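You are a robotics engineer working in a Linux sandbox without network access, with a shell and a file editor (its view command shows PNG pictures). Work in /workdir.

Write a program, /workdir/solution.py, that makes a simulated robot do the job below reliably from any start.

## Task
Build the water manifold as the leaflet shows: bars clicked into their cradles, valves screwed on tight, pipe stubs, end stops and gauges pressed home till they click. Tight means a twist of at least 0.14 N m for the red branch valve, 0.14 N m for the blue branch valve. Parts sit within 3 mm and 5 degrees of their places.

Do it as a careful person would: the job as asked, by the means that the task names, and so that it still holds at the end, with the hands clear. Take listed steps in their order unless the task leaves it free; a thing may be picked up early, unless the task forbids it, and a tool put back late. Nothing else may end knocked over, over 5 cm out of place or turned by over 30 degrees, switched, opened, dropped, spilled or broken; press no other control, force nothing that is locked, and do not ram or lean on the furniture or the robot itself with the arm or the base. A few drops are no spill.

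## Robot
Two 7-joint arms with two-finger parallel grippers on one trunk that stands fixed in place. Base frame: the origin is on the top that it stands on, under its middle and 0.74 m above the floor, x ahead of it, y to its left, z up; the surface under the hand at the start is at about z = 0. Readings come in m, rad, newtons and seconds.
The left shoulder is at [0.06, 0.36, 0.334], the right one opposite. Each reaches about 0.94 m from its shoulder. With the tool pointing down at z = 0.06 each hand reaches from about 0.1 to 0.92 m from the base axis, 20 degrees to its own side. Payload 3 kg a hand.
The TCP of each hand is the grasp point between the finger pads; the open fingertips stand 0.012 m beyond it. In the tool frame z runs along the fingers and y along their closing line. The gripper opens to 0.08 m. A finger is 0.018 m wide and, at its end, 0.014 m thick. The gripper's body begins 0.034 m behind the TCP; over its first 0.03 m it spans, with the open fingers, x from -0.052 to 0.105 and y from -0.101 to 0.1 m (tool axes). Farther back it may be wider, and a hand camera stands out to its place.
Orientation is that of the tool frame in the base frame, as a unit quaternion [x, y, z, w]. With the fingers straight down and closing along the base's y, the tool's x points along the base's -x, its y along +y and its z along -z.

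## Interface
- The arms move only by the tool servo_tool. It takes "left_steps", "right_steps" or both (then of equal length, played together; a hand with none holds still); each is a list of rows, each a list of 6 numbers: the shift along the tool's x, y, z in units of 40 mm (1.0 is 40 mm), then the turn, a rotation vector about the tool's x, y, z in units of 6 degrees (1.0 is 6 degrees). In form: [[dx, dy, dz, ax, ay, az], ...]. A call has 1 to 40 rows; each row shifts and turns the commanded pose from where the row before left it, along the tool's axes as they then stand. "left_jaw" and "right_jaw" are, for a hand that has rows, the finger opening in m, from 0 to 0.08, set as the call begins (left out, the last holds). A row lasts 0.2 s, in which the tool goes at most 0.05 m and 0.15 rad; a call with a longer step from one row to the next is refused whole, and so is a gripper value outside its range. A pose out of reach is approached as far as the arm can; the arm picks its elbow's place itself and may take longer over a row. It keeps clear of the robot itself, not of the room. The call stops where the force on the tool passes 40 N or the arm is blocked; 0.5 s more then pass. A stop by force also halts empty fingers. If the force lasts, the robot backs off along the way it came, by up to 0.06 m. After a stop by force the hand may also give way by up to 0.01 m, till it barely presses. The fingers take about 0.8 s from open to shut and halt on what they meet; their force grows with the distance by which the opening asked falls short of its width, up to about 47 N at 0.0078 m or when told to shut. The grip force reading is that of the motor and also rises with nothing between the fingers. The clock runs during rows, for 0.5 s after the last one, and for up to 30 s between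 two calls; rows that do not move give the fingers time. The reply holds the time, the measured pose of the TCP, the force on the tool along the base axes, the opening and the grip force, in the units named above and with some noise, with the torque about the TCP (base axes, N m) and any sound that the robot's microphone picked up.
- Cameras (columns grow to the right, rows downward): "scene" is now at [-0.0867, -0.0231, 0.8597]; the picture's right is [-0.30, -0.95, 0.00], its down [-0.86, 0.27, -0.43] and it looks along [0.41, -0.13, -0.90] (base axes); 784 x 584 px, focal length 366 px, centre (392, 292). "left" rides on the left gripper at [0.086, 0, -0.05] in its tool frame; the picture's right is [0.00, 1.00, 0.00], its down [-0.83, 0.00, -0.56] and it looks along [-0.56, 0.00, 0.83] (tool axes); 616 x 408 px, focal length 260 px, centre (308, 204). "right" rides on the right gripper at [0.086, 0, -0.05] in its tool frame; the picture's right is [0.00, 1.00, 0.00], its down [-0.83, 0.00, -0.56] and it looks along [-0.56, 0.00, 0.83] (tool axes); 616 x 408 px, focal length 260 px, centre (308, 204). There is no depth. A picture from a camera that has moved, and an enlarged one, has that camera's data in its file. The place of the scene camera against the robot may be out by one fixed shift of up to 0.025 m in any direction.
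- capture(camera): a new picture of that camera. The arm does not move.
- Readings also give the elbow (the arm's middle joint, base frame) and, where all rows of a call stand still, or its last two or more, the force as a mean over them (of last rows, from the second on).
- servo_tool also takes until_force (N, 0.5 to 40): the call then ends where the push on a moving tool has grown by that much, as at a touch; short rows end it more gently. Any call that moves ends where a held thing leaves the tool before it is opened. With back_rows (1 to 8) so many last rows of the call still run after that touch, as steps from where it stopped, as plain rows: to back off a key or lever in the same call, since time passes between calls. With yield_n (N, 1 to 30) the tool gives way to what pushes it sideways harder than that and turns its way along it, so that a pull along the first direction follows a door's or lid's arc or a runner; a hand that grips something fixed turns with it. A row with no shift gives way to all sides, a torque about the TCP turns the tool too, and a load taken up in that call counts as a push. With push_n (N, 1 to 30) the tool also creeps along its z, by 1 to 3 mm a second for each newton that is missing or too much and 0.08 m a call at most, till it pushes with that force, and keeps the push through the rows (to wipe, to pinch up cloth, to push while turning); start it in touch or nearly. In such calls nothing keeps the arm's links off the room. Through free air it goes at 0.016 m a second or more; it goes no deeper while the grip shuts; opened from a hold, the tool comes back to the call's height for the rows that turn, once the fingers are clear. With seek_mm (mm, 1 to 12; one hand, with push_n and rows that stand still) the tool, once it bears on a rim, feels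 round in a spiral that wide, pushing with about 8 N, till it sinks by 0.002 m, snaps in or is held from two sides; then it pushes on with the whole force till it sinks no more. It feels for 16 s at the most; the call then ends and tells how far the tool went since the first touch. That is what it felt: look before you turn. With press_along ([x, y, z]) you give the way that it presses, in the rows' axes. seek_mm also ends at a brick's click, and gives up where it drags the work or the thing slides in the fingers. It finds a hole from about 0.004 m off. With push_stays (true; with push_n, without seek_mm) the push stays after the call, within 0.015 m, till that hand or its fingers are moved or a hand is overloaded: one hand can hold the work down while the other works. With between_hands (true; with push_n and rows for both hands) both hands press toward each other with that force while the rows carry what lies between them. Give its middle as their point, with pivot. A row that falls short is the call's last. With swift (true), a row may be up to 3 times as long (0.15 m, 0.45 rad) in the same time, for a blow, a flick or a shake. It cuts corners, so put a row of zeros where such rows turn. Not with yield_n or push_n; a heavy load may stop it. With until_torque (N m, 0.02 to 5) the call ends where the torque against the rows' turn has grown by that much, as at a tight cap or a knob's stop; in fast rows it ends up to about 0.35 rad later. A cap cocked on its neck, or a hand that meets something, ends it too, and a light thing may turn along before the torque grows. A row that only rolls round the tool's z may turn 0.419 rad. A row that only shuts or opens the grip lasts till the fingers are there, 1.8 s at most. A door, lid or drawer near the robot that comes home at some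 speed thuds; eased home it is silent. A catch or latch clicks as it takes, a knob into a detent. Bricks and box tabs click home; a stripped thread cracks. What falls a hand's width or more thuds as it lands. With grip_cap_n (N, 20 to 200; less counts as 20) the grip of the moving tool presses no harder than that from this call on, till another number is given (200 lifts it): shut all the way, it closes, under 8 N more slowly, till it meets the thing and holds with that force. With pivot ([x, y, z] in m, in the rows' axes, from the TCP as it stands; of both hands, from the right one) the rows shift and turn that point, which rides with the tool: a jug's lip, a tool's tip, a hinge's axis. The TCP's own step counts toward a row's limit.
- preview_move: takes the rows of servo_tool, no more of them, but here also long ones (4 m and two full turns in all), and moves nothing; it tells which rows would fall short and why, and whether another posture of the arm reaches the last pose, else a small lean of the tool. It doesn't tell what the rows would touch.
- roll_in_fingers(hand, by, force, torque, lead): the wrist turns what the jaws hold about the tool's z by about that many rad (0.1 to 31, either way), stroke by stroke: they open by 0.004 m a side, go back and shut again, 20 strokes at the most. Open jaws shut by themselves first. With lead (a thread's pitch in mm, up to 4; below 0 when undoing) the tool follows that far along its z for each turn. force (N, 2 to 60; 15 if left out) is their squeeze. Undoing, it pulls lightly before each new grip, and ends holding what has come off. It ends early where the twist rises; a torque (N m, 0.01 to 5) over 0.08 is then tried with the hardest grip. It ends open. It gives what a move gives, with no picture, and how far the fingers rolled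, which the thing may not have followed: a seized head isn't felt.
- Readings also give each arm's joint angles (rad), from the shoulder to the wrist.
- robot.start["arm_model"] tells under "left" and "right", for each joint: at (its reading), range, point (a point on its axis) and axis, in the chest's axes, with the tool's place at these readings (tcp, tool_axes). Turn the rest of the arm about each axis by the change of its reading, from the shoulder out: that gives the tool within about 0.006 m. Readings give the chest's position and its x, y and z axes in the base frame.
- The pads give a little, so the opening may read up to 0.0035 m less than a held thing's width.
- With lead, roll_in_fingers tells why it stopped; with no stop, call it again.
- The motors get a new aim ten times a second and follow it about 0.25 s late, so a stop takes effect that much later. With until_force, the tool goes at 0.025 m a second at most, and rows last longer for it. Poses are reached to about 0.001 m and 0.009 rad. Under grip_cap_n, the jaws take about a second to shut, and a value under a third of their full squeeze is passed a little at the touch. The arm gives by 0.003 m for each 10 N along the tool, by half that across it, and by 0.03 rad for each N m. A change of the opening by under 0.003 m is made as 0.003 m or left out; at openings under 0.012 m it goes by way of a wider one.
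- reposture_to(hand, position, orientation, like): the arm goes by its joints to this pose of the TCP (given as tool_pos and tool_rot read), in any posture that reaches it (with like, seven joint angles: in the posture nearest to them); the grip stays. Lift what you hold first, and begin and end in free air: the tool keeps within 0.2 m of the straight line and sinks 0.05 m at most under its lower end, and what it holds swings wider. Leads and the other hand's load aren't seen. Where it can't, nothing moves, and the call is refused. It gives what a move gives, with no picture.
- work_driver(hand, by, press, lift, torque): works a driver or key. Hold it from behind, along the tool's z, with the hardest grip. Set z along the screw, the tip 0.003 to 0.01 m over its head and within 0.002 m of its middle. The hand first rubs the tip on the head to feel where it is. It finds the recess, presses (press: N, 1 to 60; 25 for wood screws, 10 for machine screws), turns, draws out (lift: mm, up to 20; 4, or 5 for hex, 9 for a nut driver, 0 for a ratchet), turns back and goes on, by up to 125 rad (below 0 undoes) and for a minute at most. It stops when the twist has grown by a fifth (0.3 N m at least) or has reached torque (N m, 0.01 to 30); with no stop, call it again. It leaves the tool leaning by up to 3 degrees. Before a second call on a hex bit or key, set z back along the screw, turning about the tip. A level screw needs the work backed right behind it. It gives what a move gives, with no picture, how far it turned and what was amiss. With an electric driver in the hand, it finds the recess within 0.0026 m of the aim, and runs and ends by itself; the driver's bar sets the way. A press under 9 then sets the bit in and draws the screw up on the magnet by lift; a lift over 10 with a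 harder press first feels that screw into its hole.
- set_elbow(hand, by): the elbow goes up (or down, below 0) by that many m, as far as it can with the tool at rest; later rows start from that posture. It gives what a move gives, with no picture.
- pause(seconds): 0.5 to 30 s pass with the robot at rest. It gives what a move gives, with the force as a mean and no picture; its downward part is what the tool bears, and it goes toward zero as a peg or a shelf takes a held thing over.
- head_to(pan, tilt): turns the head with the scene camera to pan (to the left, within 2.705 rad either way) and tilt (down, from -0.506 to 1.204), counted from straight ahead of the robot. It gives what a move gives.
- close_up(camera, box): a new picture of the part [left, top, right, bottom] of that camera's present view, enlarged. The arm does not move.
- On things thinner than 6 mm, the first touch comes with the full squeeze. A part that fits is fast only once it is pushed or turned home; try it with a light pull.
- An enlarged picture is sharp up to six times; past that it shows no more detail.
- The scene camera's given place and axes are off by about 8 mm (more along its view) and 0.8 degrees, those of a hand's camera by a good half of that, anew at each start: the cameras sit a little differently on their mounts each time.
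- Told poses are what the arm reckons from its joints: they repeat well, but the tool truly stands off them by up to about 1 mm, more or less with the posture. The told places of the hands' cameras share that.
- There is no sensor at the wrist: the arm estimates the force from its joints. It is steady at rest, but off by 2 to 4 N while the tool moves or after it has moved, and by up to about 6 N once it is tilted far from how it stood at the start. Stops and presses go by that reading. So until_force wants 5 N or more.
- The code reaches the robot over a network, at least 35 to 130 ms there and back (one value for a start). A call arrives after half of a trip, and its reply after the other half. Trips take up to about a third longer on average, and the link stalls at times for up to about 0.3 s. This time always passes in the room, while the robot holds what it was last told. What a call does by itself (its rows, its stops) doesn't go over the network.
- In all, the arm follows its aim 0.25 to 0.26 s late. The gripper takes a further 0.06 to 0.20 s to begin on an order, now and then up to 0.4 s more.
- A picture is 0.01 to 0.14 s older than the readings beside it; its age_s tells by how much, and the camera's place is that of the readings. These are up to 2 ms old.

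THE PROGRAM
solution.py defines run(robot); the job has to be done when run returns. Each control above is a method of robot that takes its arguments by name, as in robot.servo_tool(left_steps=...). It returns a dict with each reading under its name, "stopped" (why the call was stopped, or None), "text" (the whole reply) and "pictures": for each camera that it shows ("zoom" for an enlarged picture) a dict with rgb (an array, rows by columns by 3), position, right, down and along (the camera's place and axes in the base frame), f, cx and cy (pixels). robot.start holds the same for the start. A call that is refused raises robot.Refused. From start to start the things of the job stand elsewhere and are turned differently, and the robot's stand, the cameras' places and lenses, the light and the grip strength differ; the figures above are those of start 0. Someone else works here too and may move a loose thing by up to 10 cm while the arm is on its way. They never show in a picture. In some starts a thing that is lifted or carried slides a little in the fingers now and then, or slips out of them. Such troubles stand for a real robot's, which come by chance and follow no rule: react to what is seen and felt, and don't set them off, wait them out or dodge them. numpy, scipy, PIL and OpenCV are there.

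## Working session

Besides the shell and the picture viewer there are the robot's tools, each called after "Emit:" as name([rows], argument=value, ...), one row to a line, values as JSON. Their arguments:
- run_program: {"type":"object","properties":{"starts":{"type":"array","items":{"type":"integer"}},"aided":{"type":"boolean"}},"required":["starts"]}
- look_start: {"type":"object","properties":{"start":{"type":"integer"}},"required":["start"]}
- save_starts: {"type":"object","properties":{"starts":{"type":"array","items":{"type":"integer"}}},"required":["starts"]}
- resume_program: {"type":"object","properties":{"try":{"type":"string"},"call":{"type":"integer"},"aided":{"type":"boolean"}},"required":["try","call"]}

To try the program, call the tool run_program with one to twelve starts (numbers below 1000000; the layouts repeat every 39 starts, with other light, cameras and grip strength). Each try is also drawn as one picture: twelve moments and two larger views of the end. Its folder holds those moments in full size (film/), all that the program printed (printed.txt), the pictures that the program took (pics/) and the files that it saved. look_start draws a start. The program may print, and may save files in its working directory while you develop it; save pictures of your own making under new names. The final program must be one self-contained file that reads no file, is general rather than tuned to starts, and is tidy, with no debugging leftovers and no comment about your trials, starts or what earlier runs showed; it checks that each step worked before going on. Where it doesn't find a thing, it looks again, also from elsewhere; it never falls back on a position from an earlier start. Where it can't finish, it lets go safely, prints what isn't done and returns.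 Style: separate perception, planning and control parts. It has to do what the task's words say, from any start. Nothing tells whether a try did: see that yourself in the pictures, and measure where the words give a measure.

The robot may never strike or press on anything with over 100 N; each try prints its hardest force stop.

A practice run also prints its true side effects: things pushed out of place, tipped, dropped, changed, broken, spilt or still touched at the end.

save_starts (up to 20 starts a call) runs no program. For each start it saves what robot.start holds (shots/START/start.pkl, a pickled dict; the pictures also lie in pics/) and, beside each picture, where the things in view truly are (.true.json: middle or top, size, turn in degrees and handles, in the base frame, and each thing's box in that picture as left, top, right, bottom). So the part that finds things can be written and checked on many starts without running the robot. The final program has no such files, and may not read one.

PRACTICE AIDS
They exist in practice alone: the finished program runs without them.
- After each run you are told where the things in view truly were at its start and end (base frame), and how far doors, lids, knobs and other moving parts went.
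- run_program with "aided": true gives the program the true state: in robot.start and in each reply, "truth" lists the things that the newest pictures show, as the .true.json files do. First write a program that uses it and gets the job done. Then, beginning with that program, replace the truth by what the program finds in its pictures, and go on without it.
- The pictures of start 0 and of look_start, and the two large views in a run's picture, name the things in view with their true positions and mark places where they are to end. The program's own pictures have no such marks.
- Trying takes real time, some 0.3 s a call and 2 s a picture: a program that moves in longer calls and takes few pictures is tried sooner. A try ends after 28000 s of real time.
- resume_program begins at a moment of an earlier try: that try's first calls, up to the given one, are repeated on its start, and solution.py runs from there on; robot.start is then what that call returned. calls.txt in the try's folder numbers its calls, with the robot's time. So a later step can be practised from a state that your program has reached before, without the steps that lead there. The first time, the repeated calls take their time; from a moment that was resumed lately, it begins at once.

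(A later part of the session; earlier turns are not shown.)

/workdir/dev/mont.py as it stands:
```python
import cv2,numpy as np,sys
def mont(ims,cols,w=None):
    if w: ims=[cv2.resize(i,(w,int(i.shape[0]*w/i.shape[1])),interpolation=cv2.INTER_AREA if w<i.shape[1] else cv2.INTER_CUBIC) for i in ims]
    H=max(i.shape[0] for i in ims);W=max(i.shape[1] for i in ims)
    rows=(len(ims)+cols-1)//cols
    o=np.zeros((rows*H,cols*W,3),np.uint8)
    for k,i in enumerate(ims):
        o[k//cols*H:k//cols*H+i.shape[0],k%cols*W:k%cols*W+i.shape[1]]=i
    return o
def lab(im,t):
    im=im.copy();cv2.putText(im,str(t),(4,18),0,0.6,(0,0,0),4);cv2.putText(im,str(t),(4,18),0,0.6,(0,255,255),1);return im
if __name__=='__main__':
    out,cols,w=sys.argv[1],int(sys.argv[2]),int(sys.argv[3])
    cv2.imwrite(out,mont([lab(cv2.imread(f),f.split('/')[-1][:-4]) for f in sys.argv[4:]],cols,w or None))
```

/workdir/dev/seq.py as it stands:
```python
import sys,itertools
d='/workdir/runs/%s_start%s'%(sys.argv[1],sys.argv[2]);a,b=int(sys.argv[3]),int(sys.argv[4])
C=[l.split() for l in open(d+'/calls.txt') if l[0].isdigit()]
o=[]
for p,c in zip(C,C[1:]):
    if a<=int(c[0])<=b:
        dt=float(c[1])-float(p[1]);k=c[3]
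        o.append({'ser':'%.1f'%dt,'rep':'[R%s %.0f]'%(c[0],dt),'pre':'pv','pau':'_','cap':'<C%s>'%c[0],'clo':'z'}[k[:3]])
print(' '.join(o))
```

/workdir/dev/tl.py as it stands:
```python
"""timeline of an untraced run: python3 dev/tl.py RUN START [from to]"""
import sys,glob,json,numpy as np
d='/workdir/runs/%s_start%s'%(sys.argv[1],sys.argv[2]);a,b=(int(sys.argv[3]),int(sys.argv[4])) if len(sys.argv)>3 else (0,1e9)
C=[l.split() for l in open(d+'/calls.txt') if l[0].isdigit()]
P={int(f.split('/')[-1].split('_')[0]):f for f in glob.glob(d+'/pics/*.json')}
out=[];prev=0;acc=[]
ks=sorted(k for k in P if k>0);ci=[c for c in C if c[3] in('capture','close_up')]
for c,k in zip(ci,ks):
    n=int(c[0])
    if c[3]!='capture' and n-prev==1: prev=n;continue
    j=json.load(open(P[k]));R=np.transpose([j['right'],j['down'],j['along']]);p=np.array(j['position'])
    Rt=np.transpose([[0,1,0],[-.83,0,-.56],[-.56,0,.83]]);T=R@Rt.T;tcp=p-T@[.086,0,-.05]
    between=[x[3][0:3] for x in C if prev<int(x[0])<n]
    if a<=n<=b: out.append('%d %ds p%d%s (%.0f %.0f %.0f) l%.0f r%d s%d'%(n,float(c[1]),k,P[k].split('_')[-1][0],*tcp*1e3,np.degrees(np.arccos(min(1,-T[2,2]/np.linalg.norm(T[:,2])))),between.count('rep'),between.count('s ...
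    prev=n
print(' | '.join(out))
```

```bash
cd /workdir; cat src/12_parts.py src/24_fit.py; cat dev/replay.py
```

```text
# ======================================================================================
# The things of the job
# ======================================================================================

ROWS = {RED: -47.3 * MM, BLUE: 47.3 * MM}  # the bars' places across the board
BOARD_TOP, CRADLE_FLOOR = 12 * MM, 20 * MM
STUD_PITCH = 80 * MM
BAR_TOP, STUD_TOP, VALVE_TOP = 28 * MM, 40 * MM, 58 * MM
# A valve's neck has eight sides and its foot six; each has a corner at the lever.
NECK_FLATS, FOOT_FLATS = 45 * DEG, 60 * DEG
NECK_WIDTH = 22.9 * MM  # across its flats, as the gripper reads it
RACK_HOLES, RACK_FLOOR, RACK_TOP = (-60 * MM, 0.0, 60 * MM), 5 * MM, 25 * MM
LENGTHS = {"short stub": 70 * MM, "long stub": 100 * MM}
PARTS = Counter({("end stop", BRASS): 4, ("gauge", WHITE): 2, **{
    (kind, colour): count for colour in ROWS for kind, count in
    (("bar", 1), ("valve", 3), ("short stub", 2), ("long stub", 1))}})
ROUND = ("short stub", "long stub", "end stop", "gauge")
ON_SIDE = spin(EY, np.pi / 2)  # lays a thing's z along x


def board_shape():
    solids = [box(WOOD, (-88.3, 88.3), (-150, 150), (0, 12))]
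    for (colour, x), end in itertools.product(ROWS.items(), (1, -1)):
        at = shift(x / MM)
        solids += [box(colour, (-19, 19), (end * 90.8, end * 120.4), (12, 19.5), at),
                   box(colour, (-19, 19), (end * 116, end * 120.4), (19.5, 30.3), at)]
        solids += [box(colour, (side * 14.8, side * 19), (end * 90.8, end * 116), (19.5, 35), at) for side in (1, -1)]
    return Shape(solids, 5 * MM)


def bar_shape(colour):
    ends = (-114, -50, -30, 30, 50, 114)
    corner = ((14, 11.5), (13.3, 13.3), (11.5, 14))
    section = [(side * y, 14 + up * z) for y, z in corner for side in (1, -1) for up in (1, -1)]
    solids = [Solid(colour if k % 2 else BRASS, [(x, y, z) for x in ends[k:k + 2] for y, z in section])
              for k in range(5)]
    return Shape(solids + [rod(BRASS, 10.25, 28, 40, 16, shift(x)) for x in (-80, 0, 80)])


def valve_shape(colour):
    """The lever stands out along x."""
    return Shape([rod(BRASS, 16.17, 0, 14, 6), rod(BRASS, 12.9, 14, 39), rod(BRASS, 12, 39, 53.3),
                  rod(colour, 12.6, 53.3, 58), rod(BRASS, 9.6, 57, 58.1),
                  rod(ANY, 8, 57.5, 58.2, 12), rod(ANY, 10.5, -0.05, 1, 12),
                  rod(BRASS, 4.2, 12, 18, 8, shift(z=28) @ ON_SIDE),
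                  Solid(colour, [(x, y * (5 - cut), 28 + z * (15.3 - cut)) for x, cut in
                                 ((18, 1.2), (19.3, 0), (22.9, 0), (24.2, 1.2)) for y in (1, -1) for z in (1, -1)])])


def socket():
    """The open end of an end stop or a gauge: its dark ring, its rim and its bore."""
    return [rod(ANY, 12.4, 0, 3.5), rod(BRASS, 12, -0.03, 0.5), rod(BRASS, 8, -0.06, 0.5, 12)]


def leaflet_shape():
    """The card, which faces -x, and the room that its easel takes."""
    card = box(WHITE, (0, 1), (-214, 214), (0, 306), shift(z=2) @ spin(EY, 30 * DEG))
    easel = Solid(ANY, [(x, y, z) for x, z in ((2, 0), (155, 265), (170, 0)) for y in (-212, 212)])
    return Shape([card, easel], 8 * MM)


def arm_foot_shape():
    """The fixed foot of an arm with the column above it, a little larger than it is."""
    plate = [(x, side * y, z) for x, y in ((78, 20), (60, 55), (10, 83), (-60, 100), (-160, 66))
             for side in (1, -1) for z in (0, 25)]
    hood = lathe(ANY, [(74, 0), (74, 60), (64, 145)], 16).corners / MM
    back = [(-130, 55, 115), (-130, -55, 115)]
    return Shape([Solid(ANY, np.r_[plate, hood, back]), rod(ANY, 63, 145, 250, 16)], 7 * MM)


def mast_shape():
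    """The post of the scene camera, with room for its head."""
    neck = Solid(ANY, [(x, y, z) for front, z in ((42, 70), (16, 220)) for x in (-170, front) for y in (-40, 40)])
    return Shape([rod(ANY, 54, 0, 70, 12), neck, box(ANY, (-170, 20), (-40, 40), (220, 700)),
                  box(ANY, (-200, 40), (-130, 130), (700, 960))], 12 * MM)


@functools.cache
def shape_of(kind, colour):
    if kind in LENGTHS:
        length = LENGTHS[kind] / MM
        bores = [rod(ANY, 6, -0.02, 1, 12), rod(ANY, 6, length - 1, length + 0.02, 12)]
        return Shape([rod(colour, 8, 0, length)] + bores, 3 * MM)
    return {"board": board_shape,
            "leaflet": leaflet_shape,
            "arm foot": arm_foot_shape,
            "mast": mast_shape,
            "clutter": lambda: Shape([box(ANY, (-60, 840), (-950, 950), (105, 110))], 25 * MM),
            "back of the bench": lambda: Shape([Solid(ANY, [(x, y, z) for y in (-620, 620) for x, z in
                                                            ((500, 110), (590, 275), (840, 275))])], 25 * MM),
            "bar": lambda: bar_shape(colour),
            "valve": lambda: valve_shape(colour),
            "rack": lambda: Shape([box(WOOD, (-85.3, 85.3), (-22.8, 22.8), (0, 24.5))]),
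            "end stop": lambda: Shape(socket() + [lathe(BRASS, [(12.3, 3.5), (12.4, 22.5), (10.2, 25)])]),
            "gauge": lambda: Shape(socket() + [rod(BRASS, 12.2, 3.5, 25), rod(GREY, 19.5, 24.9, 26),
                                               rod(ANY, 20.9, 25, 39), rod(WHITE, 20.5, 39, 40)])}[kind]()


@dataclass
class Rest:
    """A way to rest on the bench, with the turns in which it is worth trying."""
    pose: np.ndarray
    yaws: np.ndarray


@functools.cache
def rest_poses(kind):
    def resting(turn, turns=2 * np.pi, step=15 * DEG):
        shape = shape_of(kind, RED)
        x, y, _ = carry(turn, shape.middle)
        return Rest(shift(-x, -y, -carry(turn, shape.corners)[:, 2].min()) @ turn, np.arange(0, turns - 1e-6, step))
    upright, over = np.eye(4), spin(EX, np.pi)
    if kind == "bar":
        return [resting(upright, np.pi, 4 * DEG), resting(spin(EX, np.pi / 2), step=4 * DEG)]
    if kind == "valve":
        return [resting(upright, step=30 * DEG), resting(over, step=30 * DEG)] + [
            resting(ON_SIDE @ spin(EZ, roll * DEG)) for roll in (90, -90, 150, -150, 60, -60, 0)]
    if kind in LENGTHS:
        return [resting(ON_SIDE, np.pi, 8 * DEG), resting(upright, DEG)]
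    if kind in ("end stop", "gauge"):
        tilt = spin(EY, -19 * DEG if kind == "gauge" else 0)
        return [resting(upright, DEG), resting(over, DEG), resting(tilt @ ON_SIDE, step=20 * DEG)]
    return [resting(upright, np.pi, 5 * DEG) if kind == "rack" else resting(upright, step=6 * DEG)]


@dataclass(eq=False)
class Thing:
    """Something in the room, with its pose in the base frame."""
    kind: str
    colour: int
    pose: np.ndarray
    shape: Shape = None

    def __post_init__(self):
        self.shape = self.shape or shape_of(self.kind, self.colour)

    def __str__(self):
        return {RED: "red ", BLUE: "blue "}.get(self.colour, "") + self.kind

    @property
    def middle(self):
        return carry(self.pose, self.shape.middle)

    @property
    def axis(self):
        return self.pose[:3, 2]

    @property
    def points(self):
        return carry(self.pose, self.shape.points)

    @property
    def racked(self):
        return self.kind in LENGTHS and self.axis[2] > 0.9 and self.pose[2, 3] > RACK_FLOOR / 2


@functools.cache
def hand_shape(opening_mm):
    """The gripper in the tool's frame: two fingers, body, box and camera."""
    solids = []
    for side in (1, -1):
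        def finger(profile):
            return Solid(ANY, [(x * half, side * (opening_mm / 2 + y), z) for half, y, z in profile for x in (1, -1)])
        solids += [finger([(9, y, z) for y in (0, 14.3) for z in (-6, 12)]),
                   finger([(9.5, 4, -6), (9.5, 15.5, -2), (10.5, 26.5, -20), (10.5, 26.5, -34), (10.5, 9, -34)])]
    return Shape(solids + [box(ANY, (-21, 21), (-104, 104), (-112, -34)), box(ANY, (-53, -21), (-17, 17), (-82, -44)),
                           box(ANY, (21, 80), (-6, 6), (-100, -68)),
                           box(ANY, (-13, 13), (-15, 15), (-13, 13), shift(93, 0, -66) @ spin(EY, -34 * DEG))])


# ======================================================================================
# Perception: fitting shapes to the colour edges of pictures
# ======================================================================================

FROM_AFAR = np.array([12, 8, 5, 3, 1.5, 0.8]) * MM  # how far off borders are sought, round by round


def outline(view, thing, others, count=260):
    """Visible colour borders of a thing: points, their normals in the picture, inner colours."""
    starts, ends, solids = [], [], []
    for k, solid in enumerate(thing.shape.solids):
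        corners = carry(thing.pose, solid.corners)
        if solid.colour != ANY and view.local(corners)[:, 2].min() > 0.01:
            ring = corners[cv2.convexHull(view.project(corners).astype(np.float32), returnPoints=False)[:, 0]]
            starts.append(ring), ends.append(np.roll(ring, -1, 0)), solids.append(np.full(len(ring), k))
    if not starts:
        return np.zeros((0, 3)), np.zeros((0, 2)), np.zeros(0, int)
    starts, ends, solids = np.concatenate(starts), np.concatenate(ends), np.concatenate(solids)
    step = view.project(ends) - view.project(starts)
    length = np.linalg.norm(step, axis=1) + 1e-9
    total = np.cumsum(length)
    along = np.arange(1, total[-1], max(total[-1] / (2 * count), 2.0))
    edge = np.searchsorted(total, along)
    points = ends[edge] - (ends - starts)[edge] * ((total[edge] - along) / length[edge])[:, None]
    normals = unit(step[edge, ::-1] * [1, -1])
    pixels = view.project(points)
    keep = view.shows(points, 4)
    points, normals, pixels, solids = points[keep], normals[keep], pixels[keep], solids[edge][keep]
    things = [thing] + [o for o in others if o is not thing]
    n = len(points)
    depth, owner, solid, colour = view.trace(
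        np.concatenate([pixels - 0.7 * normals, pixels + 0.7 * normals, pixels + 3 * normals]), things)
    inner, outer, beyond = colour[:n], colour[n:2 * n], colour[2 * n:]
    covered = (owner[n:2 * n] > 0) & (depth[n:2 * n] < depth[:n] - 2 * MM)
    keep = (owner[:n] == 0) & (solid[:n] == solids) & (inner != outer) & (inner != beyond) & ~covered
    return points[keep], normals[keep], inner[keep]


def edge_offsets(view, points, normals, inner, reach):
    """How far along its normal each border really lies (pixels), and how clear it is (0..1)."""
    span = max(reach * view.f / np.median(view.local(points)[:, 2]), 3.0)
    steps = np.linspace(-1.25 * span, 1.25 * span, 2 * int(min(1.25 * span, 30) + 1) + 1)
    profile = view.sample(view.project(points)[:, None] + steps[:, None] * normals[:, None])
    profile = np.take_along_axis(profile, inner[:, None, None], 2)[..., 0]
    fall = profile[:, :-1] - profile[:, 1:]
    places = (steps[:-1] + steps[1:]) / 2
    wide = cv2.boxFilter(fall, -1, (5, 1), normalize=False, borderType=cv2.BORDER_CONSTANT)
    best = (wide * (1 - 0.5 * (places / span) ** 2)).argmax(1)
    window = np.maximum(fall, 0) * (np.abs(np.arange(len(places)) - best[:, None]) <= 3) + 1e-9
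    return (window * places).sum(1) / window.sum(1), wide[np.arange(len(best)), best].clip(0, 1)


def edge_terms(view, thing, others, reach):
    """Least-squares terms of a thing's borders: misfit (m), weight, and its slope in a base twist."""
    points, normals, inner = outline(view, thing, others)
    if len(points) < 6:
        return np.zeros(0), np.zeros(0), np.zeros((0, 6))
    offsets, clear = edge_offsets(view, points, normals, inner, reach)
    p = view.local(points)
    misfit = offsets * p[:, 2] / view.f
    across = np.c_[normals, -(normals * p[:, :2]).sum(1) / p[:, 2]] @ view.pose[:3, :3].T
    scale = max(0.35 * reach, 0.8 * np.median(p[:, 2]) / view.f)
    weight = soft((clear - 0.4) / 0.4) / (1 + (misfit / scale) ** 2) ** 2
    return misfit, weight, np.c_[across, np.cross(points, across)]


def twist_basis(anchor):
    """Matrix that turns a twist in the anchor's frame into a twist in the base frame."""
    R, p = anchor[:3, :3], anchor[:3, 3]
    return np.block([[R, np.cross(p, R.T).T], [np.zeros((3, 3)), R]])


def fit(thing, views, others, anchor, spread, reaches=(6 * MM, 3 * MM, 1.5 * MM, 0.8 * MM)):
    """Moves a thing till its borders lie on those of the pictures; gives the share that does.

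    `spread` tells how far it is expected to shift along and turn about the anchor's axes.
    """
    start, spread = thing.pose, np.r_[spread, 0.4 * MM]  # the last unknown lets all borders swell alike
    state, support = np.zeros(7), 0.0
    for reach in reaches:
        for _ in range(2):
            terms = [edge_terms(view, thing, others, reach) for view in views]
            misfit, weight, slope = (np.concatenate(t) for t in zip(*terms))
            if len(misfit) < 6:
                return 0.0
            basis = twist_basis(anchor @ frame(p=state[:3]))
            J = np.c_[slope @ basis, np.ones(len(misfit))] * spread
            w = weight / (0.25 * reach) ** 2 * min(1.0, 40 / len(misfit))
            scaled = np.divide(state, spread, out=np.zeros(7), where=spread > 0)
            H, g = J.T @ (J * w[:, None]) + np.eye(7), J.T @ (w * (misfit - state[6])) - scaled
            state += spread * np.linalg.solve(H, g)
            thing.pose = anchor @ twist(state[:6]) @ inverse(anchor) @ start
            support = float((weight > 0.03).mean())
    return support


def fit_on_bench(thing, views, others, reaches=(6 * MM, 3 * MM, 1.5 * MM)):
    """Fits a thing that can only slide and turn on a level surface."""
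    round_ = thing.kind in ROUND and abs(thing.axis[2]) > 0.99
    spread = (0.01, 0.01, 0, 0, 0, 0 if round_ else 0.2)
    return fit(thing, views, others, frame(p=thing.middle), spread, reaches)


def fit_freely(thing, views, others):
    """Fits a thing that may lie anyhow to views from several sides."""
    return fit(thing, views, others, frame(p=thing.middle), (0.01, 0.01, 0.01, 0.3, 0.3, 0.3), FROM_AFAR)


def fit_in_hand(thing, tool, width, views, others):
    """Fits a held thing, which may have slid or turned between the pads; gives the share of borders found."""
    closing = tool[:3, 1]
    along = unit(np.cross(np.cross(closing, thing.axis if abs(thing.axis @ closing) < 0.7 else tool[:3, 2]), closing))
    anchor = frame(np.c_[np.cross(closing, along), closing, along], tool[:3, 3])
    by_stud = thing.kind == "bar" and width < BAR_TOP - 4 * MM
    by_flats = thing.kind == "valve" and width < NECK_WIDTH + 0.45 * MM
    if by_flats:  # the pads tell how it is turned, better than any picture
        thing.pose = thing.pose @ spin(EZ, heading(closing @ thing.pose[:3, :3]) % NECK_FLATS - NECK_FLATS / 2)
    swivels = np.array([0, 17, -17] if by_stud or (thing.kind == "valve" and not by_flats) else [0]) * DEG
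    droops = np.array([0, 20, -20, 40, -40, 58, -58] if by_stud else [0]) * DEG
    roll, start = 0.15 if swivels.any() else 0.01 * (thing.kind == "bar"), thing.pose
    tilt = 0.01 if thing.kind in ("end stop", "gauge") else 0.15  # these are too squat for a tilt to show
    best = fit(thing, views, others, anchor, (1 * MM, 0.5 * MM, 0.7 * MM, 0.002, 0.004, roll))
    for swivel, droop in itertools.product(swivels, droops):
        slip = spin(closing, droop, tool[:3, 3]) @ spin(along, swivel, tool[:3, 3])
        slipped = Thing(thing.kind, thing.colour, slip @ start)
        support = fit(slipped, views, others, anchor, (4 * MM, 1 * MM, 5 * MM, 0.01, tilt, roll), FROM_AFAR)
        if support > best + 0.05:
            thing.pose, best = slipped.pose, support
    return best


# Borders of light and dark at a finger's pad (mm, y from its face): two ends, a count, and the way to the dark side.
PAD_BORDERS = [((8.75, 9.45, -4.5), (8.75, 9.35, 9), 16, -EY), ((8.75, 1.5, 10.55), (8.75, 8.5, 10.55), 6, -EZ),
               ((8.75, 10.5, 10.55), (8.75, 13, 10.55), 3, EZ), ((-8.75, 1.5, -5.95), (-8.75, 7.5, -5.95), 6, EZ)]


def fit_to_fingers(pictures, opening, on_tool):
    """Shifts a hand camera's pose on the tool till the fingers' pads lie where its pictures show them."""
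    grey = np.mean([picture["rgb"].mean(-1) for picture in pictures], axis=0, dtype=np.float32)
    level, view = np.sqrt(cv2.GaussianBlur(grey, (0, 0), 0.8)), View(pictures[0], on_tool, (0, 0))
    borders = [(side * (point * MM + opening / 2 * EY), side * dark) for a, b, count, dark in PAD_BORDERS
               for point in np.linspace(a, b, count) for side in np.array([(1, 1, 1), (1, -1, 1)])]
    points, darker = np.swapaxes(borders, 0, 1)

    def contrast(tries, apart):
        light, dark = (cv2.remap(level, view.project(points + side * apart * darker - tries[:, None])
                                 .astype(np.float32), None, cv2.INTER_LINEAR) for side in (-1, 1))
        return (light - dark).sum(1)
    best = np.zeros(3)
    for step, counts in ((1 * MM, (20, 20, 42)), (0.3 * MM, (5, 5, 7)), (0.08 * MM, (5, 5, 7))):
        tries = best + step * lattice(counts) @ on_tool[:3, :3].T  # its place is least sure along its view
        best = tries[np.concatenate([contrast(some, max(step, 0.25 * MM)) for some in np.array_split(tries, 8)]).argmax()]
    return shift(*best) @ on_tool


def fit_to_board(views, board, on_tool):
    """Turns a hand camera's pose about the TCP till its views agree on the board, which is fitted too."""
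    spread = np.array([0.01, 0.01, 0.01, 0.02, 0.02, 0.05, 0.4 * MM])  # the camera's turn, the board's move, a swell
    tools, start, state = [view.pose @ inverse(on_tool) for view in views], board.pose, np.zeros(7)
    for reach in np.repeat((12 * MM, 6 * MM, 3 * MM, 1.5 * MM), 3):
        H, g = np.eye(7), -state / spread
        for view, tool in zip(views, tools):
            view.pose = tool @ twist(np.r_[0, 0, 0, state[:3]]) @ on_tool
            misfit, weight, slope = edge_terms(view, board, [], reach)
            J = np.c_[-slope @ twist_basis(tool)[:, 3:], slope @ twist_basis(board.pose)[:, [0, 1, 5]],
                      np.ones(len(slope))]
            w = weight / (0.25 * reach) ** 2 * 40 / max(len(misfit), 40)
            H, g = H + (J * spread).T @ (J * spread * w[:, None]), g + (J * spread).T @ (w * (misfit - state[6]))
        state = state + spread * np.linalg.solve(H, g)
        board.pose = start @ twist(np.r_[state[3:5], 0, 0, 0, state[5]])
    return twist(np.r_[0, 0, 0, state[:3]]) @ on_tool


# How well a seen colour (column) bears out an expected one (row).
LIKENESS = np.array([[1, -1, -1, -1, -1, -1, 0],
                     [-1, 1, 0, 0, 0, 0, 0],
                     [-1, 0, 1, -0.7, -1, -0.3, -0.2],
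                     [-1, 0, -0.7, 1, -1, -0.5, -0.3],
                     [-1, -1, -1, -1, 1, -0.5, -0.3],
                     [-1, -1, -1, -1, -1, 1, 0.2],
                     [-1, 0, -0.7, -1, -1, 1, 1],
                     [0, 0, 0, 0, 0, 0, 0]], np.float32)
TELLING = np.array([0, 1, 1, 2.5, 2.5, 1, 1, 0], np.float32)  # the weight of each colour


def agreement(thing, views, others):
    """How well the pictures bear a thing out (-1..1), and how much of it they show (m2, share).

    Where another thing of the same colour stands behind it, a picture tells nothing.
    """
    others, points = without(others, thing), thing.points[::5]
    score = area = shown = 0.0
    for view in views:
        pixels = view.project(np.r_[points, carry(thing.pose, thing.shape.corners)])
        in_frame = (view.contains(pixels[:len(points)]) & (view.local(points)[:, 2] > 0.01)).mean()
        if in_frame < 0.05:
            continue
        low, high = np.maximum(pixels.min(0), 0), np.minimum(pixels.max(0), view.size - 1)
        step = np.sqrt(np.prod(high - low) / 900)
        grid = np.stack(np.meshgrid(*(np.arange(a, b, step) for a, b in zip(low, high))), -1).reshape(-1, 2)
        depth, _, _, colour = view.trace(grid, [thing])
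        on = TELLING[colour] > 0
        grid, depth, colour = grid[on], depth[on], colour[on]
        other_depth, _, _, other_colour = view.trace(grid, others)
        seen = view.shows(view.eye + view.rays(grid) * depth[:, None]) & (depth < other_depth)
        telling = seen & (colour != other_colour)
        if telling.any():
            weight = (TELLING[colour] * (step * depth / view.f) ** 2)[telling]
            likeness = (view.sample(grid[None, telling])[0] * LIKENESS[colour[telling]]).sum(1).clip(-1, 1)
            score, area, shown = score + weight @ likeness, area + weight.sum(), max(shown, in_frame * seen.mean())
    return score / max(area, 1e-9), area, shown
from common import *
def run_pics(run,s):
    d='/workdir/runs/%s_start%s'%(run,s)
    return d,{int(f.split('/')[-1].split('_')[0]):f for f in glob.glob(d+'/pics/*.png') if not f.split('/')[-1].startswith('000')}
NOB=np.array([[5,5,5,.01]])
def nominal(d):
    out={}
    for h in HANDS:
        out[h]=frame(Rotation.from_matrix(np.transpose([[0,1,0],[-.829,0,-.5592],[-.5592,0,.829]])).as_matrix(),(.086,0,-.05))
    return out
def survey_shots(run,s,on_tool):
    """far and near shots of each hand"""
    d,P=run_pics(run,s);ks=sorted(P);out={h:([],[]) for h in HANDS};h='left';i=0;first=None;seen_near=False
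    while True:
        f=P[ks[i]]
        if 'zoom' in f:
            if h=='right' and out[h][1]: break
            if h=='left' and out[h][1]: h='right'
            ps=[loadpic(P[k]) for k in ks[i:i+4]];i+=4
            p={**ps[0],'rgb':np.vstack([np.hstack([ps[0]['rgb'],ps[1]['rgb']]),np.hstack([ps[2]['rgb'],ps[3]['rgb']])])}
            sh=Shot(p,told(p)@inverse(on_tool[h]),.08,NOB)
            if sh.tool[2,3]>.4: first=sh
            else: out[h][0].append(sh)
        else:
            p=loadpic(f);i+=1;sh=Shot(p,told(p)@inverse(on_tool[h]),.08,NOB)
            if abs(sh.tool[2,3]-.168)>.006: break
            out[h][1].append(sh)
    return first,out
def start_cams(s):
    st=pickle.load(open('/workdir/shots/%d/start.pkl'%s,'rb'))
    return st,{h:Camera(st['pictures'][h],frame(Rotation.from_quat(st[h+'_tool_rot']).as_matrix(),st[h+'_tool_pos'])) for h in HANDS}
def tw(T): return np.r_[T[:3,3]*1e3,rotvec(T[:3,:3])*1e3].round(1)
def calibrated(run,s,verbose=True):
    st,cams=start_cams(s);base={h:cams[h].on_tool for h in HANDS};first,shots=survey_shots(run,s,base)
    arms={h:Arm(st,h) for h in HANDS};sc=Scene([a.foot for a in arms.values()]);c=cams['left']
    c.cast=colour_cast([c.view(first)],(0.3,0));sc.set_board(find_board(c.view(first),sc.fixed));wide=[];bp=[]
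    for h,c in cams.items():
        wide+=c.calibrate(*shots[h],sc.board);bp.append(sc.board.pose)
        if verbose: print(s,h,len(shots[h][0]),len(shots[h][1]),tw(c.on_tool@inverse(base[h])),'board',(sc.board.pose[:3,3]*1e3).round(1),round(np.degrees(heading(sc.board.pose[:3,0])),2),c.cast.round(2),flush=True)
    sc.board.pose=between(*bp,2)[0]
    return st,cams,base,shots,arms,sc,wide
if __name__=='__main__':
    for s in sys.argv[2:]: calibrated(sys.argv[1],int(s))
```

```bash
cd /workdir; cat src/46_grasp.py; cat dev/ed.py; python3 dev/tl.py 047 108 | head -80
```

```text
# ======================================================================================
# Planning: ways to take hold
# ======================================================================================

# How high on a part's axis the TCP lies when it takes the part from above, and the width there.
TOP_GRIPS = {"bar": (41.5 * MM, 20 * MM), "valve": (57 * MM, 24 * MM), "short stub": (60 * MM, 16 * MM),
             "long stub": (90 * MM, 16 * MM), "end stop": (18 * MM, 24.8 * MM), "gauge": (33 * MM, 42 * MM)}
LEANS = np.array([0, 15, -15, 30, -30, 45]) * DEG
RIGHTING_LEANS = np.array([44, 39, 48, -28, -23, -31]) * DEG
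TIP_GAP = 2.2 * MM  # the fingertips keep this far above what a thing rests on
WIDE_OPEN = 80 * MM


@dataclass
class Grasp:
    """A tool pose in which a hand takes a thing as it rests."""
    tool: np.ndarray
    width: float
    cost: float
    lifts: bool = True  # if not, it is only good for sliding the thing
    slack: float = 13 * MM  # how much wider than the thing the fingers open
    hold: np.ndarray = None  # the thing's pose in the tool's frame, once the pads have squared it

    @property
    def opening(self):
        return min(self.width + self.slack, WIDE_OPEN)


def standing(thing):
    return bool(thing.axis[2] > 0.9)


def lean_of(tools):
    return np.arccos(np.clip(-tools[..., 2, 2], -1, 1))


def finger_reach(lean):
    """How far the fingertips of a leaning hand stand below its TCP, and beside it."""
    c, s = np.cos(lean), abs(np.sin(lean))
    return 12 * MM * c + 9 * MM * s, 12 * MM * s + 9 * MM * c


def grasp_at(place, floor, yaw, lean, width, cost):
    """A grasp with the hand leant toward the yaw (which lifts its camera) and its fingertips above a floor."""
    height = max(place[2], floor + finger_reach(lean)[0] + TIP_GAP)
    return Grasp(frame(pointing_down(yaw) @ rot(EY, lean), (*place[:2], height)), width, cost)


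def grasps_from_above(thing, floor):
    """Grasps of the upper end of a thing that stands on either end."""
    height, width = TOP_GRIPS[thing.kind]
    leans, cost, front, askew = LEANS, 0.0, 0.0, np.zeros(len(ALL_ROUND))
    if thing.kind == "valve":  # it only sits true if held by its flats
        flats = NECK_FLATS if standing(thing) else FOOT_FLATS
        front = heading(thing.pose[:3, 0]) + flats / 2 - np.pi / 2
        askew = 4 * (np.cos(2 * np.pi * ALL_ROUND / flats) < 0.5)
    if thing.kind == "bar":
        floor, cost = floor + BAR_TOP - 0.5 * MM, 3.0
    elif not standing(thing):
        height, width = 5 * MM, 30 * MM if thing.kind == "valve" else 24.8 * MM
        leans = np.r_[LEANS, 50 * DEG, 58 * DEG]
    return [grasp_at(carry(thing.pose, height * EZ), floor, front + yaw, lean, width, cost + extra + 5 * abs(lean))
            for lean in leans for yaw, extra in zip(ALL_ROUND, askew)]


def grasps_across(thing, floor, place, width, direction, cost):
    """Grasps whose fingers close square to a direction."""
    return [grasp_at(carry(thing.pose, place), floor, heading(direction) + turn, lean, width, cost + 5 * abs(lean))
            for turn in (0, np.pi) for lean in LEANS]


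def righting_grasps(thing, floor):
    """Grasps of a lying thing's top end, leant so that a quarter turn of the hand stands it up."""
    height, width = TOP_GRIPS[thing.kind]
    found = []
    for lean in RIGHTING_LEANS:
        beside = finger_reach(lean)[1]
        heights = {"bar": BAR_TOP + 2 * MM + beside, "valve": 45.8 * MM + beside, "end stop": 22 * MM}
        along = heights.get(thing.kind, height)
        found.append(grasp_at(carry(thing.pose, along * EZ), floor, heading(thing.axis) + np.pi * (lean < 0), lean,
                              width, 4 * abs(lean - (44 if lean > 0 else -28) * DEG) + (lean < 0)))
    return found


def bar_grasps(bar, floor):
    found = grasps_from_above(bar, floor) if standing(bar) else righting_grasps(bar, floor)
    for x in np.array([0, 20, -20, 40, -40, 55, -55, 80, -80, 103, -103]) * MM:
        from_stud = abs((x + STUD_PITCH / 2) % STUD_PITCH - STUD_PITCH / 2)
        width = STUD_TOP if from_stud < 12 * MM and not standing(bar) else BAR_TOP
        place = (x, 0, 18 * MM if standing(bar) else width / 2)
        if standing(bar) or not 5 * MM < from_stud < 22 * MM:
            for grasp in grasps_across(bar, floor, place, width, bar.pose[:3, 0], min(abs(x) / 0.028, 2.5) ** 2):
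                grasp.lifts = abs(x) < 0.06
                found.append(grasp)
    return found


def lying_grasps(thing, floor):
    height, width = TOP_GRIPS[thing.kind]
    length = thing.shape.corners[:, 2].max()
    found = righting_grasps(thing, floor)
    place = (0, 0, height if thing.kind in ("valve", "gauge") else length / 2)
    found += grasps_across(thing, floor, place, width, thing.axis, 1)
    if thing.kind == "valve":
        found += grasps_across(thing, floor, (0, 0, 1.5 * MM), 31 * MM, thing.axis, 2)
        if abs(thing.pose[2, 0]) < 0.3:
            found += grasps_across(thing, floor, (5.6 * MM, 0, 28 * MM), 37 * MM, thing.axis, 1)
    sideways = np.cross(thing.axis, EZ)
    for aside in (0, 4 * MM, -4 * MM) if length < 72 * MM else ():
        place = length / 2 * EZ + aside * sideways @ thing.pose[:3, :3]
        found += grasps_across(thing, floor, place, length, sideways, 1.5 + 200 * abs(aside))
    return found


def cramped_grasps(grasp, floor):
    """A grasp leant and turned a little, with the fingers less wide open, for where there's hardly any room."""
    for lean, turn in itertools.product(np.array([0, 7, -7]) * DEG, np.array([0, 10, -10]) * DEG):
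        tool = spin(EZ, turn, grasp.tool[:3, 3]) @ grasp.tool @ spin(EY, lean)
        rise = floor + TIP_GAP + finger_reach(lean_of(tool))[0] - tool[2, 3]
        yield replace(grasp, tool=raised(tool, max(rise, 0)), slack=9 * MM, cost=grasp.cost + 1 + 4 * abs(turn))


def grasps(thing, cramped=False):
    """All the ways to take a thing, whatever stands round it."""
    ways = bar_grasps if thing.kind == "bar" else grasps_from_above if abs(thing.axis[2]) > 0.8 else lying_grasps
    floor = thing.points[:, 2].min()
    found = ways(thing, floor)
    if cramped:
        found = [variant for grasp in found for variant in cramped_grasps(grasp, floor)]
    for grasp in found:
        hold = inverse(grasp.tool) @ thing.pose
        axis = hold[:3, 2]
        grasp.hold = turn_onto(axis, axis * (EY if abs(axis[1]) > 0.7 else 1 - EY)) @ hold
        grasp.cost += 12 * abs(axis[1]) * thing.racked
    return found
def sub(p,*pairs):
    p='/workdir/'+p;s=open(p).read()
    for a,b in zip(pairs[::2],pairs[1::2]):
        assert s.count(a)==1,(p,s.count(a),a[:70]);s=s.replace(a,b)
    open(p,'w').write(s)
def cut(p,start,end,new):
    p='/workdir/'+p;s=open(p).read();assert s.count(start)==1,(s.count(start),start);i=s.index(start);j=s.index(end,i+1) if end else len(s)
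    open(p,'w').write(s[:i]+new+s[j:])
4 4s p4z (362 -31 410) l34 r2 s0 | 10 9s p11z (232 -102 361) l34 r1 s0 | 16 13s p18z (443 -109 360) l34 r1 s0 | 22 17s p24z (552 198 360) l34 r1 s0 | 28 20s p31z (312 247 361) l34 r1 s0 | 35 25s p39l (254 -193 166) l0 r2 s0 | 43 40s p49l (258 -193 167) l0 r6 s0 | 46 43s p53l (258 -191 166) l0 r1 s0 | 49 48s p56l (255 -191 166) l0 r1 s0 | 59 66s p69z (243 -320 361) l34 r8 s0 | 65 70s p76z (462 -331 361) l34 r1 s0 | 71 73s p82z (557 -641 360) l34 r1 s0 | 77 77s p89z (280 -691 360) l34 r1 s0 | 83 80s p96z (101 -657 361) l34 r1 s0 | 93 119s p108r (136 -184 88) l39 r3 s1 | 109 148s p127z (170 -176 281) l34 r8 s6 | 116 153s p135z (207 -93 281) l34 r2 s0 | 123 159s p142z (300 -195 281) l34 r2 s0 | 135 181s p156r (121 -589 88) l44 r5 s1 | 142 192s p164r (121 -587 88) l44 r0 s5 | 151 204s p174r (638 -568 95) l46 r5 s0 | 163 221s p187r (644 -564 99) l10 r0 s9 | 168 228s p193r (632 -548 89) l0 r1 s1 | 175 238s p201r (632 -548 89) l0 r0 s5 | 183 247s p209r (313 -179 85) l0 r4 s0 | 187 250s p213r (313 -178 74) l0 r0 s1 | 240 332s p272l (123 105 87) l0 r12 s36 | 247 343s p279l (122 104 88) l0 r0 s5 | 256 354s p290l (218 -199 82) l0 r5 s0 | 260 357s p294l (217 -200 72) l0 r0 s1 | 305 425s p342r (392 -684 88) l44 r7 s33 | 315 441s p353r (567 -506 111) l46 r2 s5 | 323 451s p361r (568 -507 112) l49 r0 s5 | 328 459s p367r (565 -503 128) l15 r2 s0 | 338 473s p377r (312 -279 148) l15 r2 s5 | 342 475s p381r (313 -280 144) l19 r0 s1 | 369 517s p410l (311 -279 162) l0 r9 s14 | 373 519s p414l (311 -282 162) l0 r0 s1 | 456 627s p500l (310 -279 161) l0 r0 s80 | 460 630s p505l (311 -282 162) l0 r0 s1 | 472 651s p517r (316 -698 88) l44 r8 s0 | 481 667s p527r (227 -706 112) l46 r1 s5 | 488 675s p534r (228 -707 112) l48 r0 s4 | 493 680s p539r (225 -703 128) l0 r2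 s0 | 504 697s p550r (312 -200 148) l0 r3 s5 | 508 700s p554r (312 -200 143) l1 r0 s1 | 536 739s p583l (311 -200 161) l0 r6 s18 | 540 742s p588l (311 -202 161) l0 r0 s1 | 623 849s p673l (310 -201 161) l0 r0 s80 | 627 852s p677l (309 -204 161) l0 r0 s1 | 635 872s p686z (155 -195 282) l34 r4 s1 | 641 876s p692z (191 -77 281) l34 r1 s0 | 647 880s p698z (286 -212 281) l34 r1 s0 | 653 897s p704z (217 -143 282) l35 r1 s0 | 659 900s p710z (248 -59 281) l34 r1 s0 | 666 906s p717z (251 -237 281) l34 r2 s0 | 673 927s p725z (156 -145 281) l34 r2 s0 | 683 939s p735z (242 -247 282) l34 r5 s0 | 689 944s p741z (317 -264 282) l34 r1 s0 | 698 974s p751z (155 -195 282) l34 r4 s0 | 704 977s p757z (191 -77 281) l34 r1 s0 | 710 981s p763z (286 -213 281) l34 r1 s0 | 716 997s p769z (217 -144 281) l34 r1 s0 | 722 1001s p775z (247 -58 281) l34 r1 s0 | 729 1006s p782z (251 -237 282) l34 r2 s0 | 736 1025s p790z (155 -145 281) l34 r2 s0 | 747 1038s p801z (241 -246 282) l34 r6 s0 | 753 1041s p807z (316 -263 281) l34 r1 s0 | 764 1065s p818l (261 16 125) l15 r4 s1 | 776 1085s p831l (219 -281 145) l15 r4 s5 | 780 1088s p835l (220 -281 133) l15 r0 s1 | 804 1118s p859l (220 -281 136) l0 r1 s19 | 808 1121s p863l (218 -280 136) l0 r0 s1 | 992 1354s p1051l (219 -281 136) l0 r0 s181 | 996 1357s p1055l (217 -280 136) l0 r0 s1 | 1002 1365s p1061l (79 -95 87) l39 r2 s0 | 1012 1383s p1071l (187 74 108) l51 r2 s5 | 1019 1392s p1078l (187 76 109) l53 r0 s4 | 1025 1401s p1085l (183 79 126) l0 r3 s0 | 1035 1415s p1095l (220 -201 146) l0 r2 s5 | 1039 1418s p1099l (220 -201 134) l0 r0 s1 | 1060 1446s p1120l (216 -200 162) l0 r2 s15 | 1064 1449s p1124l (216 -202 161) l0 r0 s1 | 1147 1558s p1209l (218 -199 161) l0 r0 s80 | 1151 1561s p1213l (217 -202 161) l0 r0 s1 | 1160 1577s p1222l (496 153 87) l39 r3 s2 | 1171 1593s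 p1233l (506 257 108) l51 r3 s5 | 1179 1602s p1241l (505 256 108) l51 r0 s5 | 1184 1608s p1246l (503 259 126) l0 r2 s0 | 1195 1623s p1257l (221 -121 146) l0 r3 s5 | 1199 1627s p1261l (220 -123 134) l0 r0 s1 | 1217 1651s p1280l (216 -120 161) l0 r1 s13 | 1221 1654s p1284l (216 -122 161) l0 r0 s1 | 1239 1677s p1302l (216 -119 159) l0 r0 s15 | 1243 1679s p1306l (216 -121 159) l0 r0 s1 | 1326 1788s p1390l (216 -120 161) l0 r0 s80 | 1330 1790s p1394l (216 -122 161) l0 r0 s1 | 1335 1807s p1399z (155 -195 281) l34 r1 s1 | 1341 1810s p1405z (196 -103 282) l34 r1 s0 | 1347 1814s p1412z (286 -213 281) l35 r1 s0 | 1353 1833s p1418z (217 -144 281) l34 r1 s0 | 1359 1837s p1424z (248 -58 281) l34 r1 s0 | 1366 1842s p1431z (252 -237 282) l34 r2 s0 | 1373 1865s p1438z (155 -145 281) l34 r2 s0 | 1383 1876s p1448z (241 -247 282) l34 r5 s0 | 1389 1879s p1454z (316 -264 281) l34 r1 s0 | 1398 1914s p1464z (155 -195 281) l34 r4 s0 | 1404 1917s p1470z (191 -77 282) l34 r1 s0 | 1410 1921s p1476z (286 -213 281) l34 r1 s0 | 1416 1939s p1482z (217 -144 281) l35 r1 s0 | 1422 1943s p1488z (247 -59 281) l34 r1 s0 | 1429 1948s p1495z (251 -237 282) l34 r2 s0 | 1436 1967s p1502z (155 -145 281) l34 r2 s0 | 1446 1977s p1512z (241 -246 282) l34 r5 s0 | 1452 1981s p1518z (316 -264 281) l34 r1 s0 | 1464 2009s p1530l (277 -410 133) l15 r5 s1 | 1475 2025s p1542l (312 -200 194) l15 r3 s5 | 1479 2028s p1546l (312 -200 182) l15 r0 s1 | 1496 2053s p1563l (320 106 134) l15 r2 s11 | 1507 2070s p1574l (219 -280 195) l15 r3 s5 | 1511 2072s p1578l (219 -280 181) l15 r0 s1 | 1551 2128s p1619l (296 164 134) l0 r3 s33 | 1561 2141s p1629l (219 -200 194) l0 r2 s5 | 1565 2144s p1633l (219 -199 183) l0 r0 s1 | 1607 2205s p1675r (341 -510 166) l15 r7 s31 | 1616 2218s p1684r (312 -279 227) l15 r1 s5 | 1620 2221s p1688r (311 -279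 215) l15 r0 s1 | 1652 2265s p1721r (277 221 166) l15 r2 s26 | 1661 2278s p1730r (218 -118 227) l15 r1 s5 | 1665 2281s p1734r (218 -119 215) l15 r0 s1 | 1695 2322s p1764r (432 -446 89) l0 r3 s23 | 1705 2336s p1774r (312 -199 205) l0 r2 s5 | 1709 2339s p1778r (311 -199 194) l0 r0 s1 | 1739 2383s p1809r (340 -584 89) l45 r3 s23 | 1751 2401s p1821r (218 -278 205) l45 r4 s5 | 1755 2404s p1825r (215 -280 199) l45 r0 s1 | 1793 2457s p1863z (256 -256 293) l35 r2 s32 | 1799 2460s p1869z (297 -146 293) l35 r1 s0 | 1805 2464s p1875z (303 -388 293) l35 r1 s0 | 1818 2482s p1889l (418 106 86) l15 r6 s1 | 1832 2504s p1903l (219 -280 202) l15 r6 s5 | 1836 2507s p1907l (219 -281 190) l15 r0 s1 | 1867 2548s p1938l (536 93 86) l15 r5 s22 | 1878 2564s p1949l (219 -199 202) l15 r3 s5 | 1882 2568s p1953l (219 -200 190) l15 r0 s1 | 1923 2623s p1995l (387 -113 102) l0 r3 s34 | 1936 2643s p2008l (315 -280 248) l0 r5 s5 | 1940 2646s p2012l (313 -280 236) l0 r0 s1 | 1989 2715s p2061r (471 -600 104) l0 r6 s39 | 2001 2732s p2073r (218 -120 249) l0 r3 s6 | 2005 2735s p2077r (219 -119 238) l0 r0 s1 | 2040 2798s p2113z (155 -189 282) l34 r8 s24 | 2046 2802s p2119z (195 -79 281) l34 r1 s0 | 2052 2806s p2125z (285 -208 281) l34 r1 s0 | 2058 2824s p2131z (215 -148 281) l34 r1 s0 | 2065 2829s p2138z (247 -54 281) l34 r2 s0 | 2072 2834s p2145z (250 -232 281) l34 r2 s0 | 2080 2858s p2153z (155 -140 281) l34 r3 s0 | 2091 2872s p2164z (241 -241 281) l34 r6 s0 | 2097 2876s p2170z (316 -258 281) l34 r1 s0 | 2106 2917s p2180z (154 -190 282) l34 r4 s0 | 2112 2921s p2186z (194 -80 282) l34 r1 s0 | 2118 2925s p2192z (285 -207 281) l34 r1 s0 | 2124 2957s p2198z (215 -147 282) l34 r1 s0 | 2131 2962s p2205z (246 -53 281) l34 r2 s0 | 2138 2968s p2212z (250 -231 281) l34 r2 s0 | 2146 3005s p2220z (154 -140 281) l34 r3 s0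 | 2156 3017s p2230z (240 -241 281) l34 r5 s0 | 2162 3020s p2236z (315 -258 281) l34 r1 s0
```

```bash
cd /workdir; cat dev/common.py; python3 dev/seq.py 047 101 1380 1475 | cut -c1-220 | head -120; ls runs/047_start111 runs/043_start61 runs/041_start61
```

```text
import sys,glob,json,pickle,time,os
sys.path.insert(0,'/workdir/dev')
from mont import mont,lab
for _f in sorted(glob.glob('/workdir/src/*.py')): exec(compile(open(_f).read(),_f,'exec'))
def loadpic(f):
    f=f.rsplit('.',1)[0] if f.endswith(('.png','.json')) else f
    d=json.load(open(f+'.json'))
    d={k:(np.array(v) if isinstance(v,list) else v) for k,v in d.items()}
    d['rgb']=np.ascontiguousarray(cv2.imread(f+'.png')[...,::-1]);return d
PAL=np.array([[60,90,60],[110,150,190],[0,220,255],[0,0,255],[255,60,0],[255,255,255],[110,110,110],[255,0,255]],float)
def showclass(v): return (np.moveaxis(v.share,0,-1)/255@PAL[:7]).clip(0,255).astype('u1')
def overlay(v,things,im=None,others=None,col=(0,255,0),k=1):
    im=np.ascontiguousarray(v.rgb[...,::-1]) if im is None else im
    if k!=1 and im.shape[1]==v.size[0]: im=cv2.resize(im,None,fx=k,fy=k,interpolation=cv2.INTER_CUBIC)
    for t in things:
        P,n,i=outline(v,t,others or things,count=900)
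        for u in (v.project(P)+.5)*k-.5: im[int(round(u[1])),int(round(u[0]))]=col
    return im
def wire(v,things,im=None,col=(255,0,255),k=1):
    im=np.ascontiguousarray(v.rgb[...,::-1]) if im is None else im
    if k!=1 and im.shape[1]==v.size[0]: im=cv2.resize(im,None,fx=k,fy=k,interpolation=cv2.INTER_CUBIC)
    for t in things:
        for s in t.shape.solids:
            c=carry(t.pose,s.corners)
            if v.local(c)[:,2].min()<0.005: continue
            u=cv2.convexHull(((v.project(c)+.5)*k-.5).astype('f4'))
            cv2.polylines(im,[(u*16).astype('i4')],True,col,1,cv2.LINE_AA,4)
    return im
def load_survey(d):
    D=pickle.load(open(d+'/survey.pkl','rb'))
    shots={h:[[Shot(dict(p,rgb=cv2.imdecode(p['rgb'],1)),o,b) for p,o,b in l] for l in D['shots'][h]] for h in HANDS}
    cams={}
    for h in HANDS:
        c=Camera.__new__(Camera);c.on_tool=D['on_tool'][h];c.mount=np.eye(4);c.cast=0.;cams[h]=c
    return D,shots,cams
def truth_of(s):
    out=[]
    for f in glob.glob('/workdir/shots/%d/pics/*.true.json'%(s%39)):
        for t in json.load(open(f))['things']:
            if not any(u['name']==t['name'] and np.linalg.norm(np.subtract(u['centre'],t['centre']))<0.005 for u in out): out.append(t)
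    return out
def kind_of(name):
    w=name.split();return {'bar':'bar','valve':'valve','stub':w[0]+' stub','stop':'end stop','gauge':'gauge','holder':'rack'}.get(w[-1])
def draw(things,k=500):
    im=np.zeros((int(.95*k),int(1.9*k),3),'u1');f=lambda p:np.c_[(0.95-p[:,1])*k,(0.82-p[:,0])*k]
    for t in things:
        for s in t.shape.solids:
            cv2.polylines(im,[(cv2.convexHull(f(carry(t.pose,s.corners)).astype('f4'))*16).astype('i4')],True,PAL[s.colour].tolist(),1,cv2.LINE_AA,4)
    return im
def load_scene(f,s):
    start=pickle.load(open('/workdir/shots/%d/start.pkl'%(s%39),'rb'));arms={h:Arm(start,h) for h in HANDS}
    sc=Scene([a.foot for a in arms.values()]);sc.unseen=[]
    for t in [Thing(*t) for t in pickle.load(open(f,'rb'))]:
        if t.kind=='board': sc.set_board(t)
        elif t.kind=='leaflet': sc.fixed.append(t)
        elif t.kind not in('mast','arm foot'): sc.loose.append(t)
    return arms,sc
np.set_printoptions(precision=3,suppress=True,linewidth=200)
def picture_of(d,nums):
    fs=sorted(glob.glob(d+'/pics/*.png'),key=lambda f:int(f.split('/')[-1].split('_')[0]))[3:];ps=[loadpic(fs[n]) for n in nums]
    if len(ps)==4: return {**ps[0],'rgb':np.vstack([np.hstack([ps[0]['rgb'],ps[1]['rgb']]),np.hstack([ps[2]['rgb'],ps[3]['rgb']])])}
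    return ps[0]
def told(p): return frame(Rotation.from_matrix(np.transpose([p['right'],p['down'],p['along']])).as_matrix(),p['position'])
def calls(d):
    out=[];f=open(d+'/calls.pkl','rb')
    while 1:
        try: out.append(pickle.load(f))
        except Exception: return out
def view_of(d,spec):
    nums,mount,cast,fingers,balls=spec;cast=np.array([-.6,-.66])*cast if np.isscalar(cast) else cast;p=picture_of(d,nums);v=View(p,told(p)@mount if mount[2,2]>.9 else mount,cast);v.mask_robot(fingers,balls);return v
def crop(v,im,p,r=.06,n=300):
    u=v.project(p);h=max(int(r*v.f/v.local(p)[2]),10)
    M=np.array([[n/2/h,0,n/2-u[0]*n/2/h],[0,n/2/h,n/2-u[1]*n/2/h]]);return cv2.warpAffine(im,M,(n,n),flags=cv2.INTER_CUBIC)
def dumps(d):
    out=[];f=open(d+'/dump.pkl','rb')
    while 1:
        try: out.append(pickle.load(f))
        except Exception: return out
PARKED=PARKS[0]
def mid_scene(things,s):
    """A scene from dumped things; those at their places count as mounted."""
    pickle.dump(things,open('/tmp/_s%d.pkl'%os.getpid(),'wb'));arms,sc=load_scene('/tmp/_s%d.pkl'%os.getpid(),s);places=leaflet_steps(sc.board)
    for p in places:
        t=next((t for t in sc.loose if t.kind==p.part.kind and np.allclose(t.pose,p.part.pose,atol=1e-6)),None)
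        if t: sc.loose.remove(t);sc.mounted.append(p.part);p.done=True
    return arms,sc,places
[R1380 1] pv _ <C1383> 1.5 3.3 1.2 0.9 1.8 [R1389 3] [R1390 2] [R1391 2] [R1392 1] pv _ <C1395> z 1.7 _ <C1399> z 1.7 1.1 1.4 1.6 1.5 1.4 3.5 1.4 1.4 1.3 1.4 1.3 1.4 1.4 1.3 1.6 1.6 2.5 [R1419 1] [R1420 2] [R1421 2] [R14
runs/041_start61:
calls.pkl
calls.txt
dump.pkl
film.png
log.txt
o0137_hold.jpg
o0144_hold.jpg
o0164_hold.jpg
o0173_hold.jpg
o0177_hold.jpg
o0213_hold.jpg
o0223_hold.jpg
o0227_hold.jpg
o0288_hold.jpg
o0317_hold.jpg
o0343_hold.jpg
o0347_hold.jpg
o0490_hold.jpg
o0514_hold.jpg
o0538_hold.jpg
o0542_hold.jpg
o0711_hold.jpg
o0735_hold.jpg
o0763_hold.jpg
o0767_hold.jpg
o0906_hold.jpg
o0910_hold.jpg
o1056_hold.jpg
o1093_hold.jpg
o1097_hold.jpg
o1251_stray.jpg
o1251_upd.jpg
o1270_hold.jpg
o1293_hold.jpg
o1297_hold.jpg
o1451_stray.jpg
o1451_upd.jpg
o1467_hold.jpg
o1471_hold.jpg
o1525_stray.jpg
o1549_hold.jpg
o1575_hold.jpg
o1579_hold.jpg
o1624_hold.jpg
o1628_hold.jpg
o1669_hold.jpg
o1673_hold.jpg
o1729_hold.jpg
o1733_hold.jpg
o1773_hold.jpg
o1777_hold.jpg
o1826_hold.jpg
o1830_hold.jpg
o1871_hold.jpg
o1875_hold.jpg
o1919_hold.jpg
o1923_hold.jpg
o1967_hold.jpg
o1971_hold.jpg
o2021_hold.jpg
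o2025_hold.jpg
o2082_hold.jpg
o2086_hold.jpg
printed.txt
scene.pkl
scene_last.pkl
solution.py

runs/043_start61:
calls.pkl
calls.txt
dump.pkl
film.png
log.txt
o0138_hold.jpg
o0162_stray.jpg
o0162_upd.jpg
o0175_hold.jpg
o0181_hold.jpg
o0200_hold.jpg
o0208_hold.jpg
o0212_hold.jpg
o0246_hold.jpg
o0256_hold.jpg
o0260_hold.jpg
o0333_stray.jpg
o0333_upd.jpg
o0351_hold.jpg
o0394_stray.jpg
o0394_upd.jpg
o0413_hold.jpg
o0440_hold.jpg
o0444_hold.jpg
o1065_hold.jpg
o1089_hold.jpg
o1113_hold.jpg
o1117_hold.jpg
o1253_hold.jpg
o1277_hold.jpg
o1301_hold.jpg
o1305_hold.jpg
o1732_hold.jpg
o1736_hold.jpg
o1881_hold.jpg
o1912_hold.jpg
o1916_hold.jpg
o2072_hold.jpg
o2100_hold.jpg
o2104_hold.jpg
o2264_hold.jpg
o2268_hold.jpg
o2322_stray.jpg
o2322_upd.jpg
o2341_hold.jpg
o2365_hold.jpg
o2369_hold.jpg
o2416_hold.jpg
o2420_hold.jpg
o2465_hold.jpg
o2469_hold.jpg
o2524_hold.jpg
o2528_hold.jpg
o2569_hold.jpg
o2573_hold.jpg
o2619_hold.jpg
o2623_hold.jpg
o2662_hold.jpg
o2666_hold.jpg
printed.txt
scene.pkl
scene_last.pkl
solution.py

runs/047_start111:
calls.txt
film
film.png
pics
printed.txt
solution.py
```

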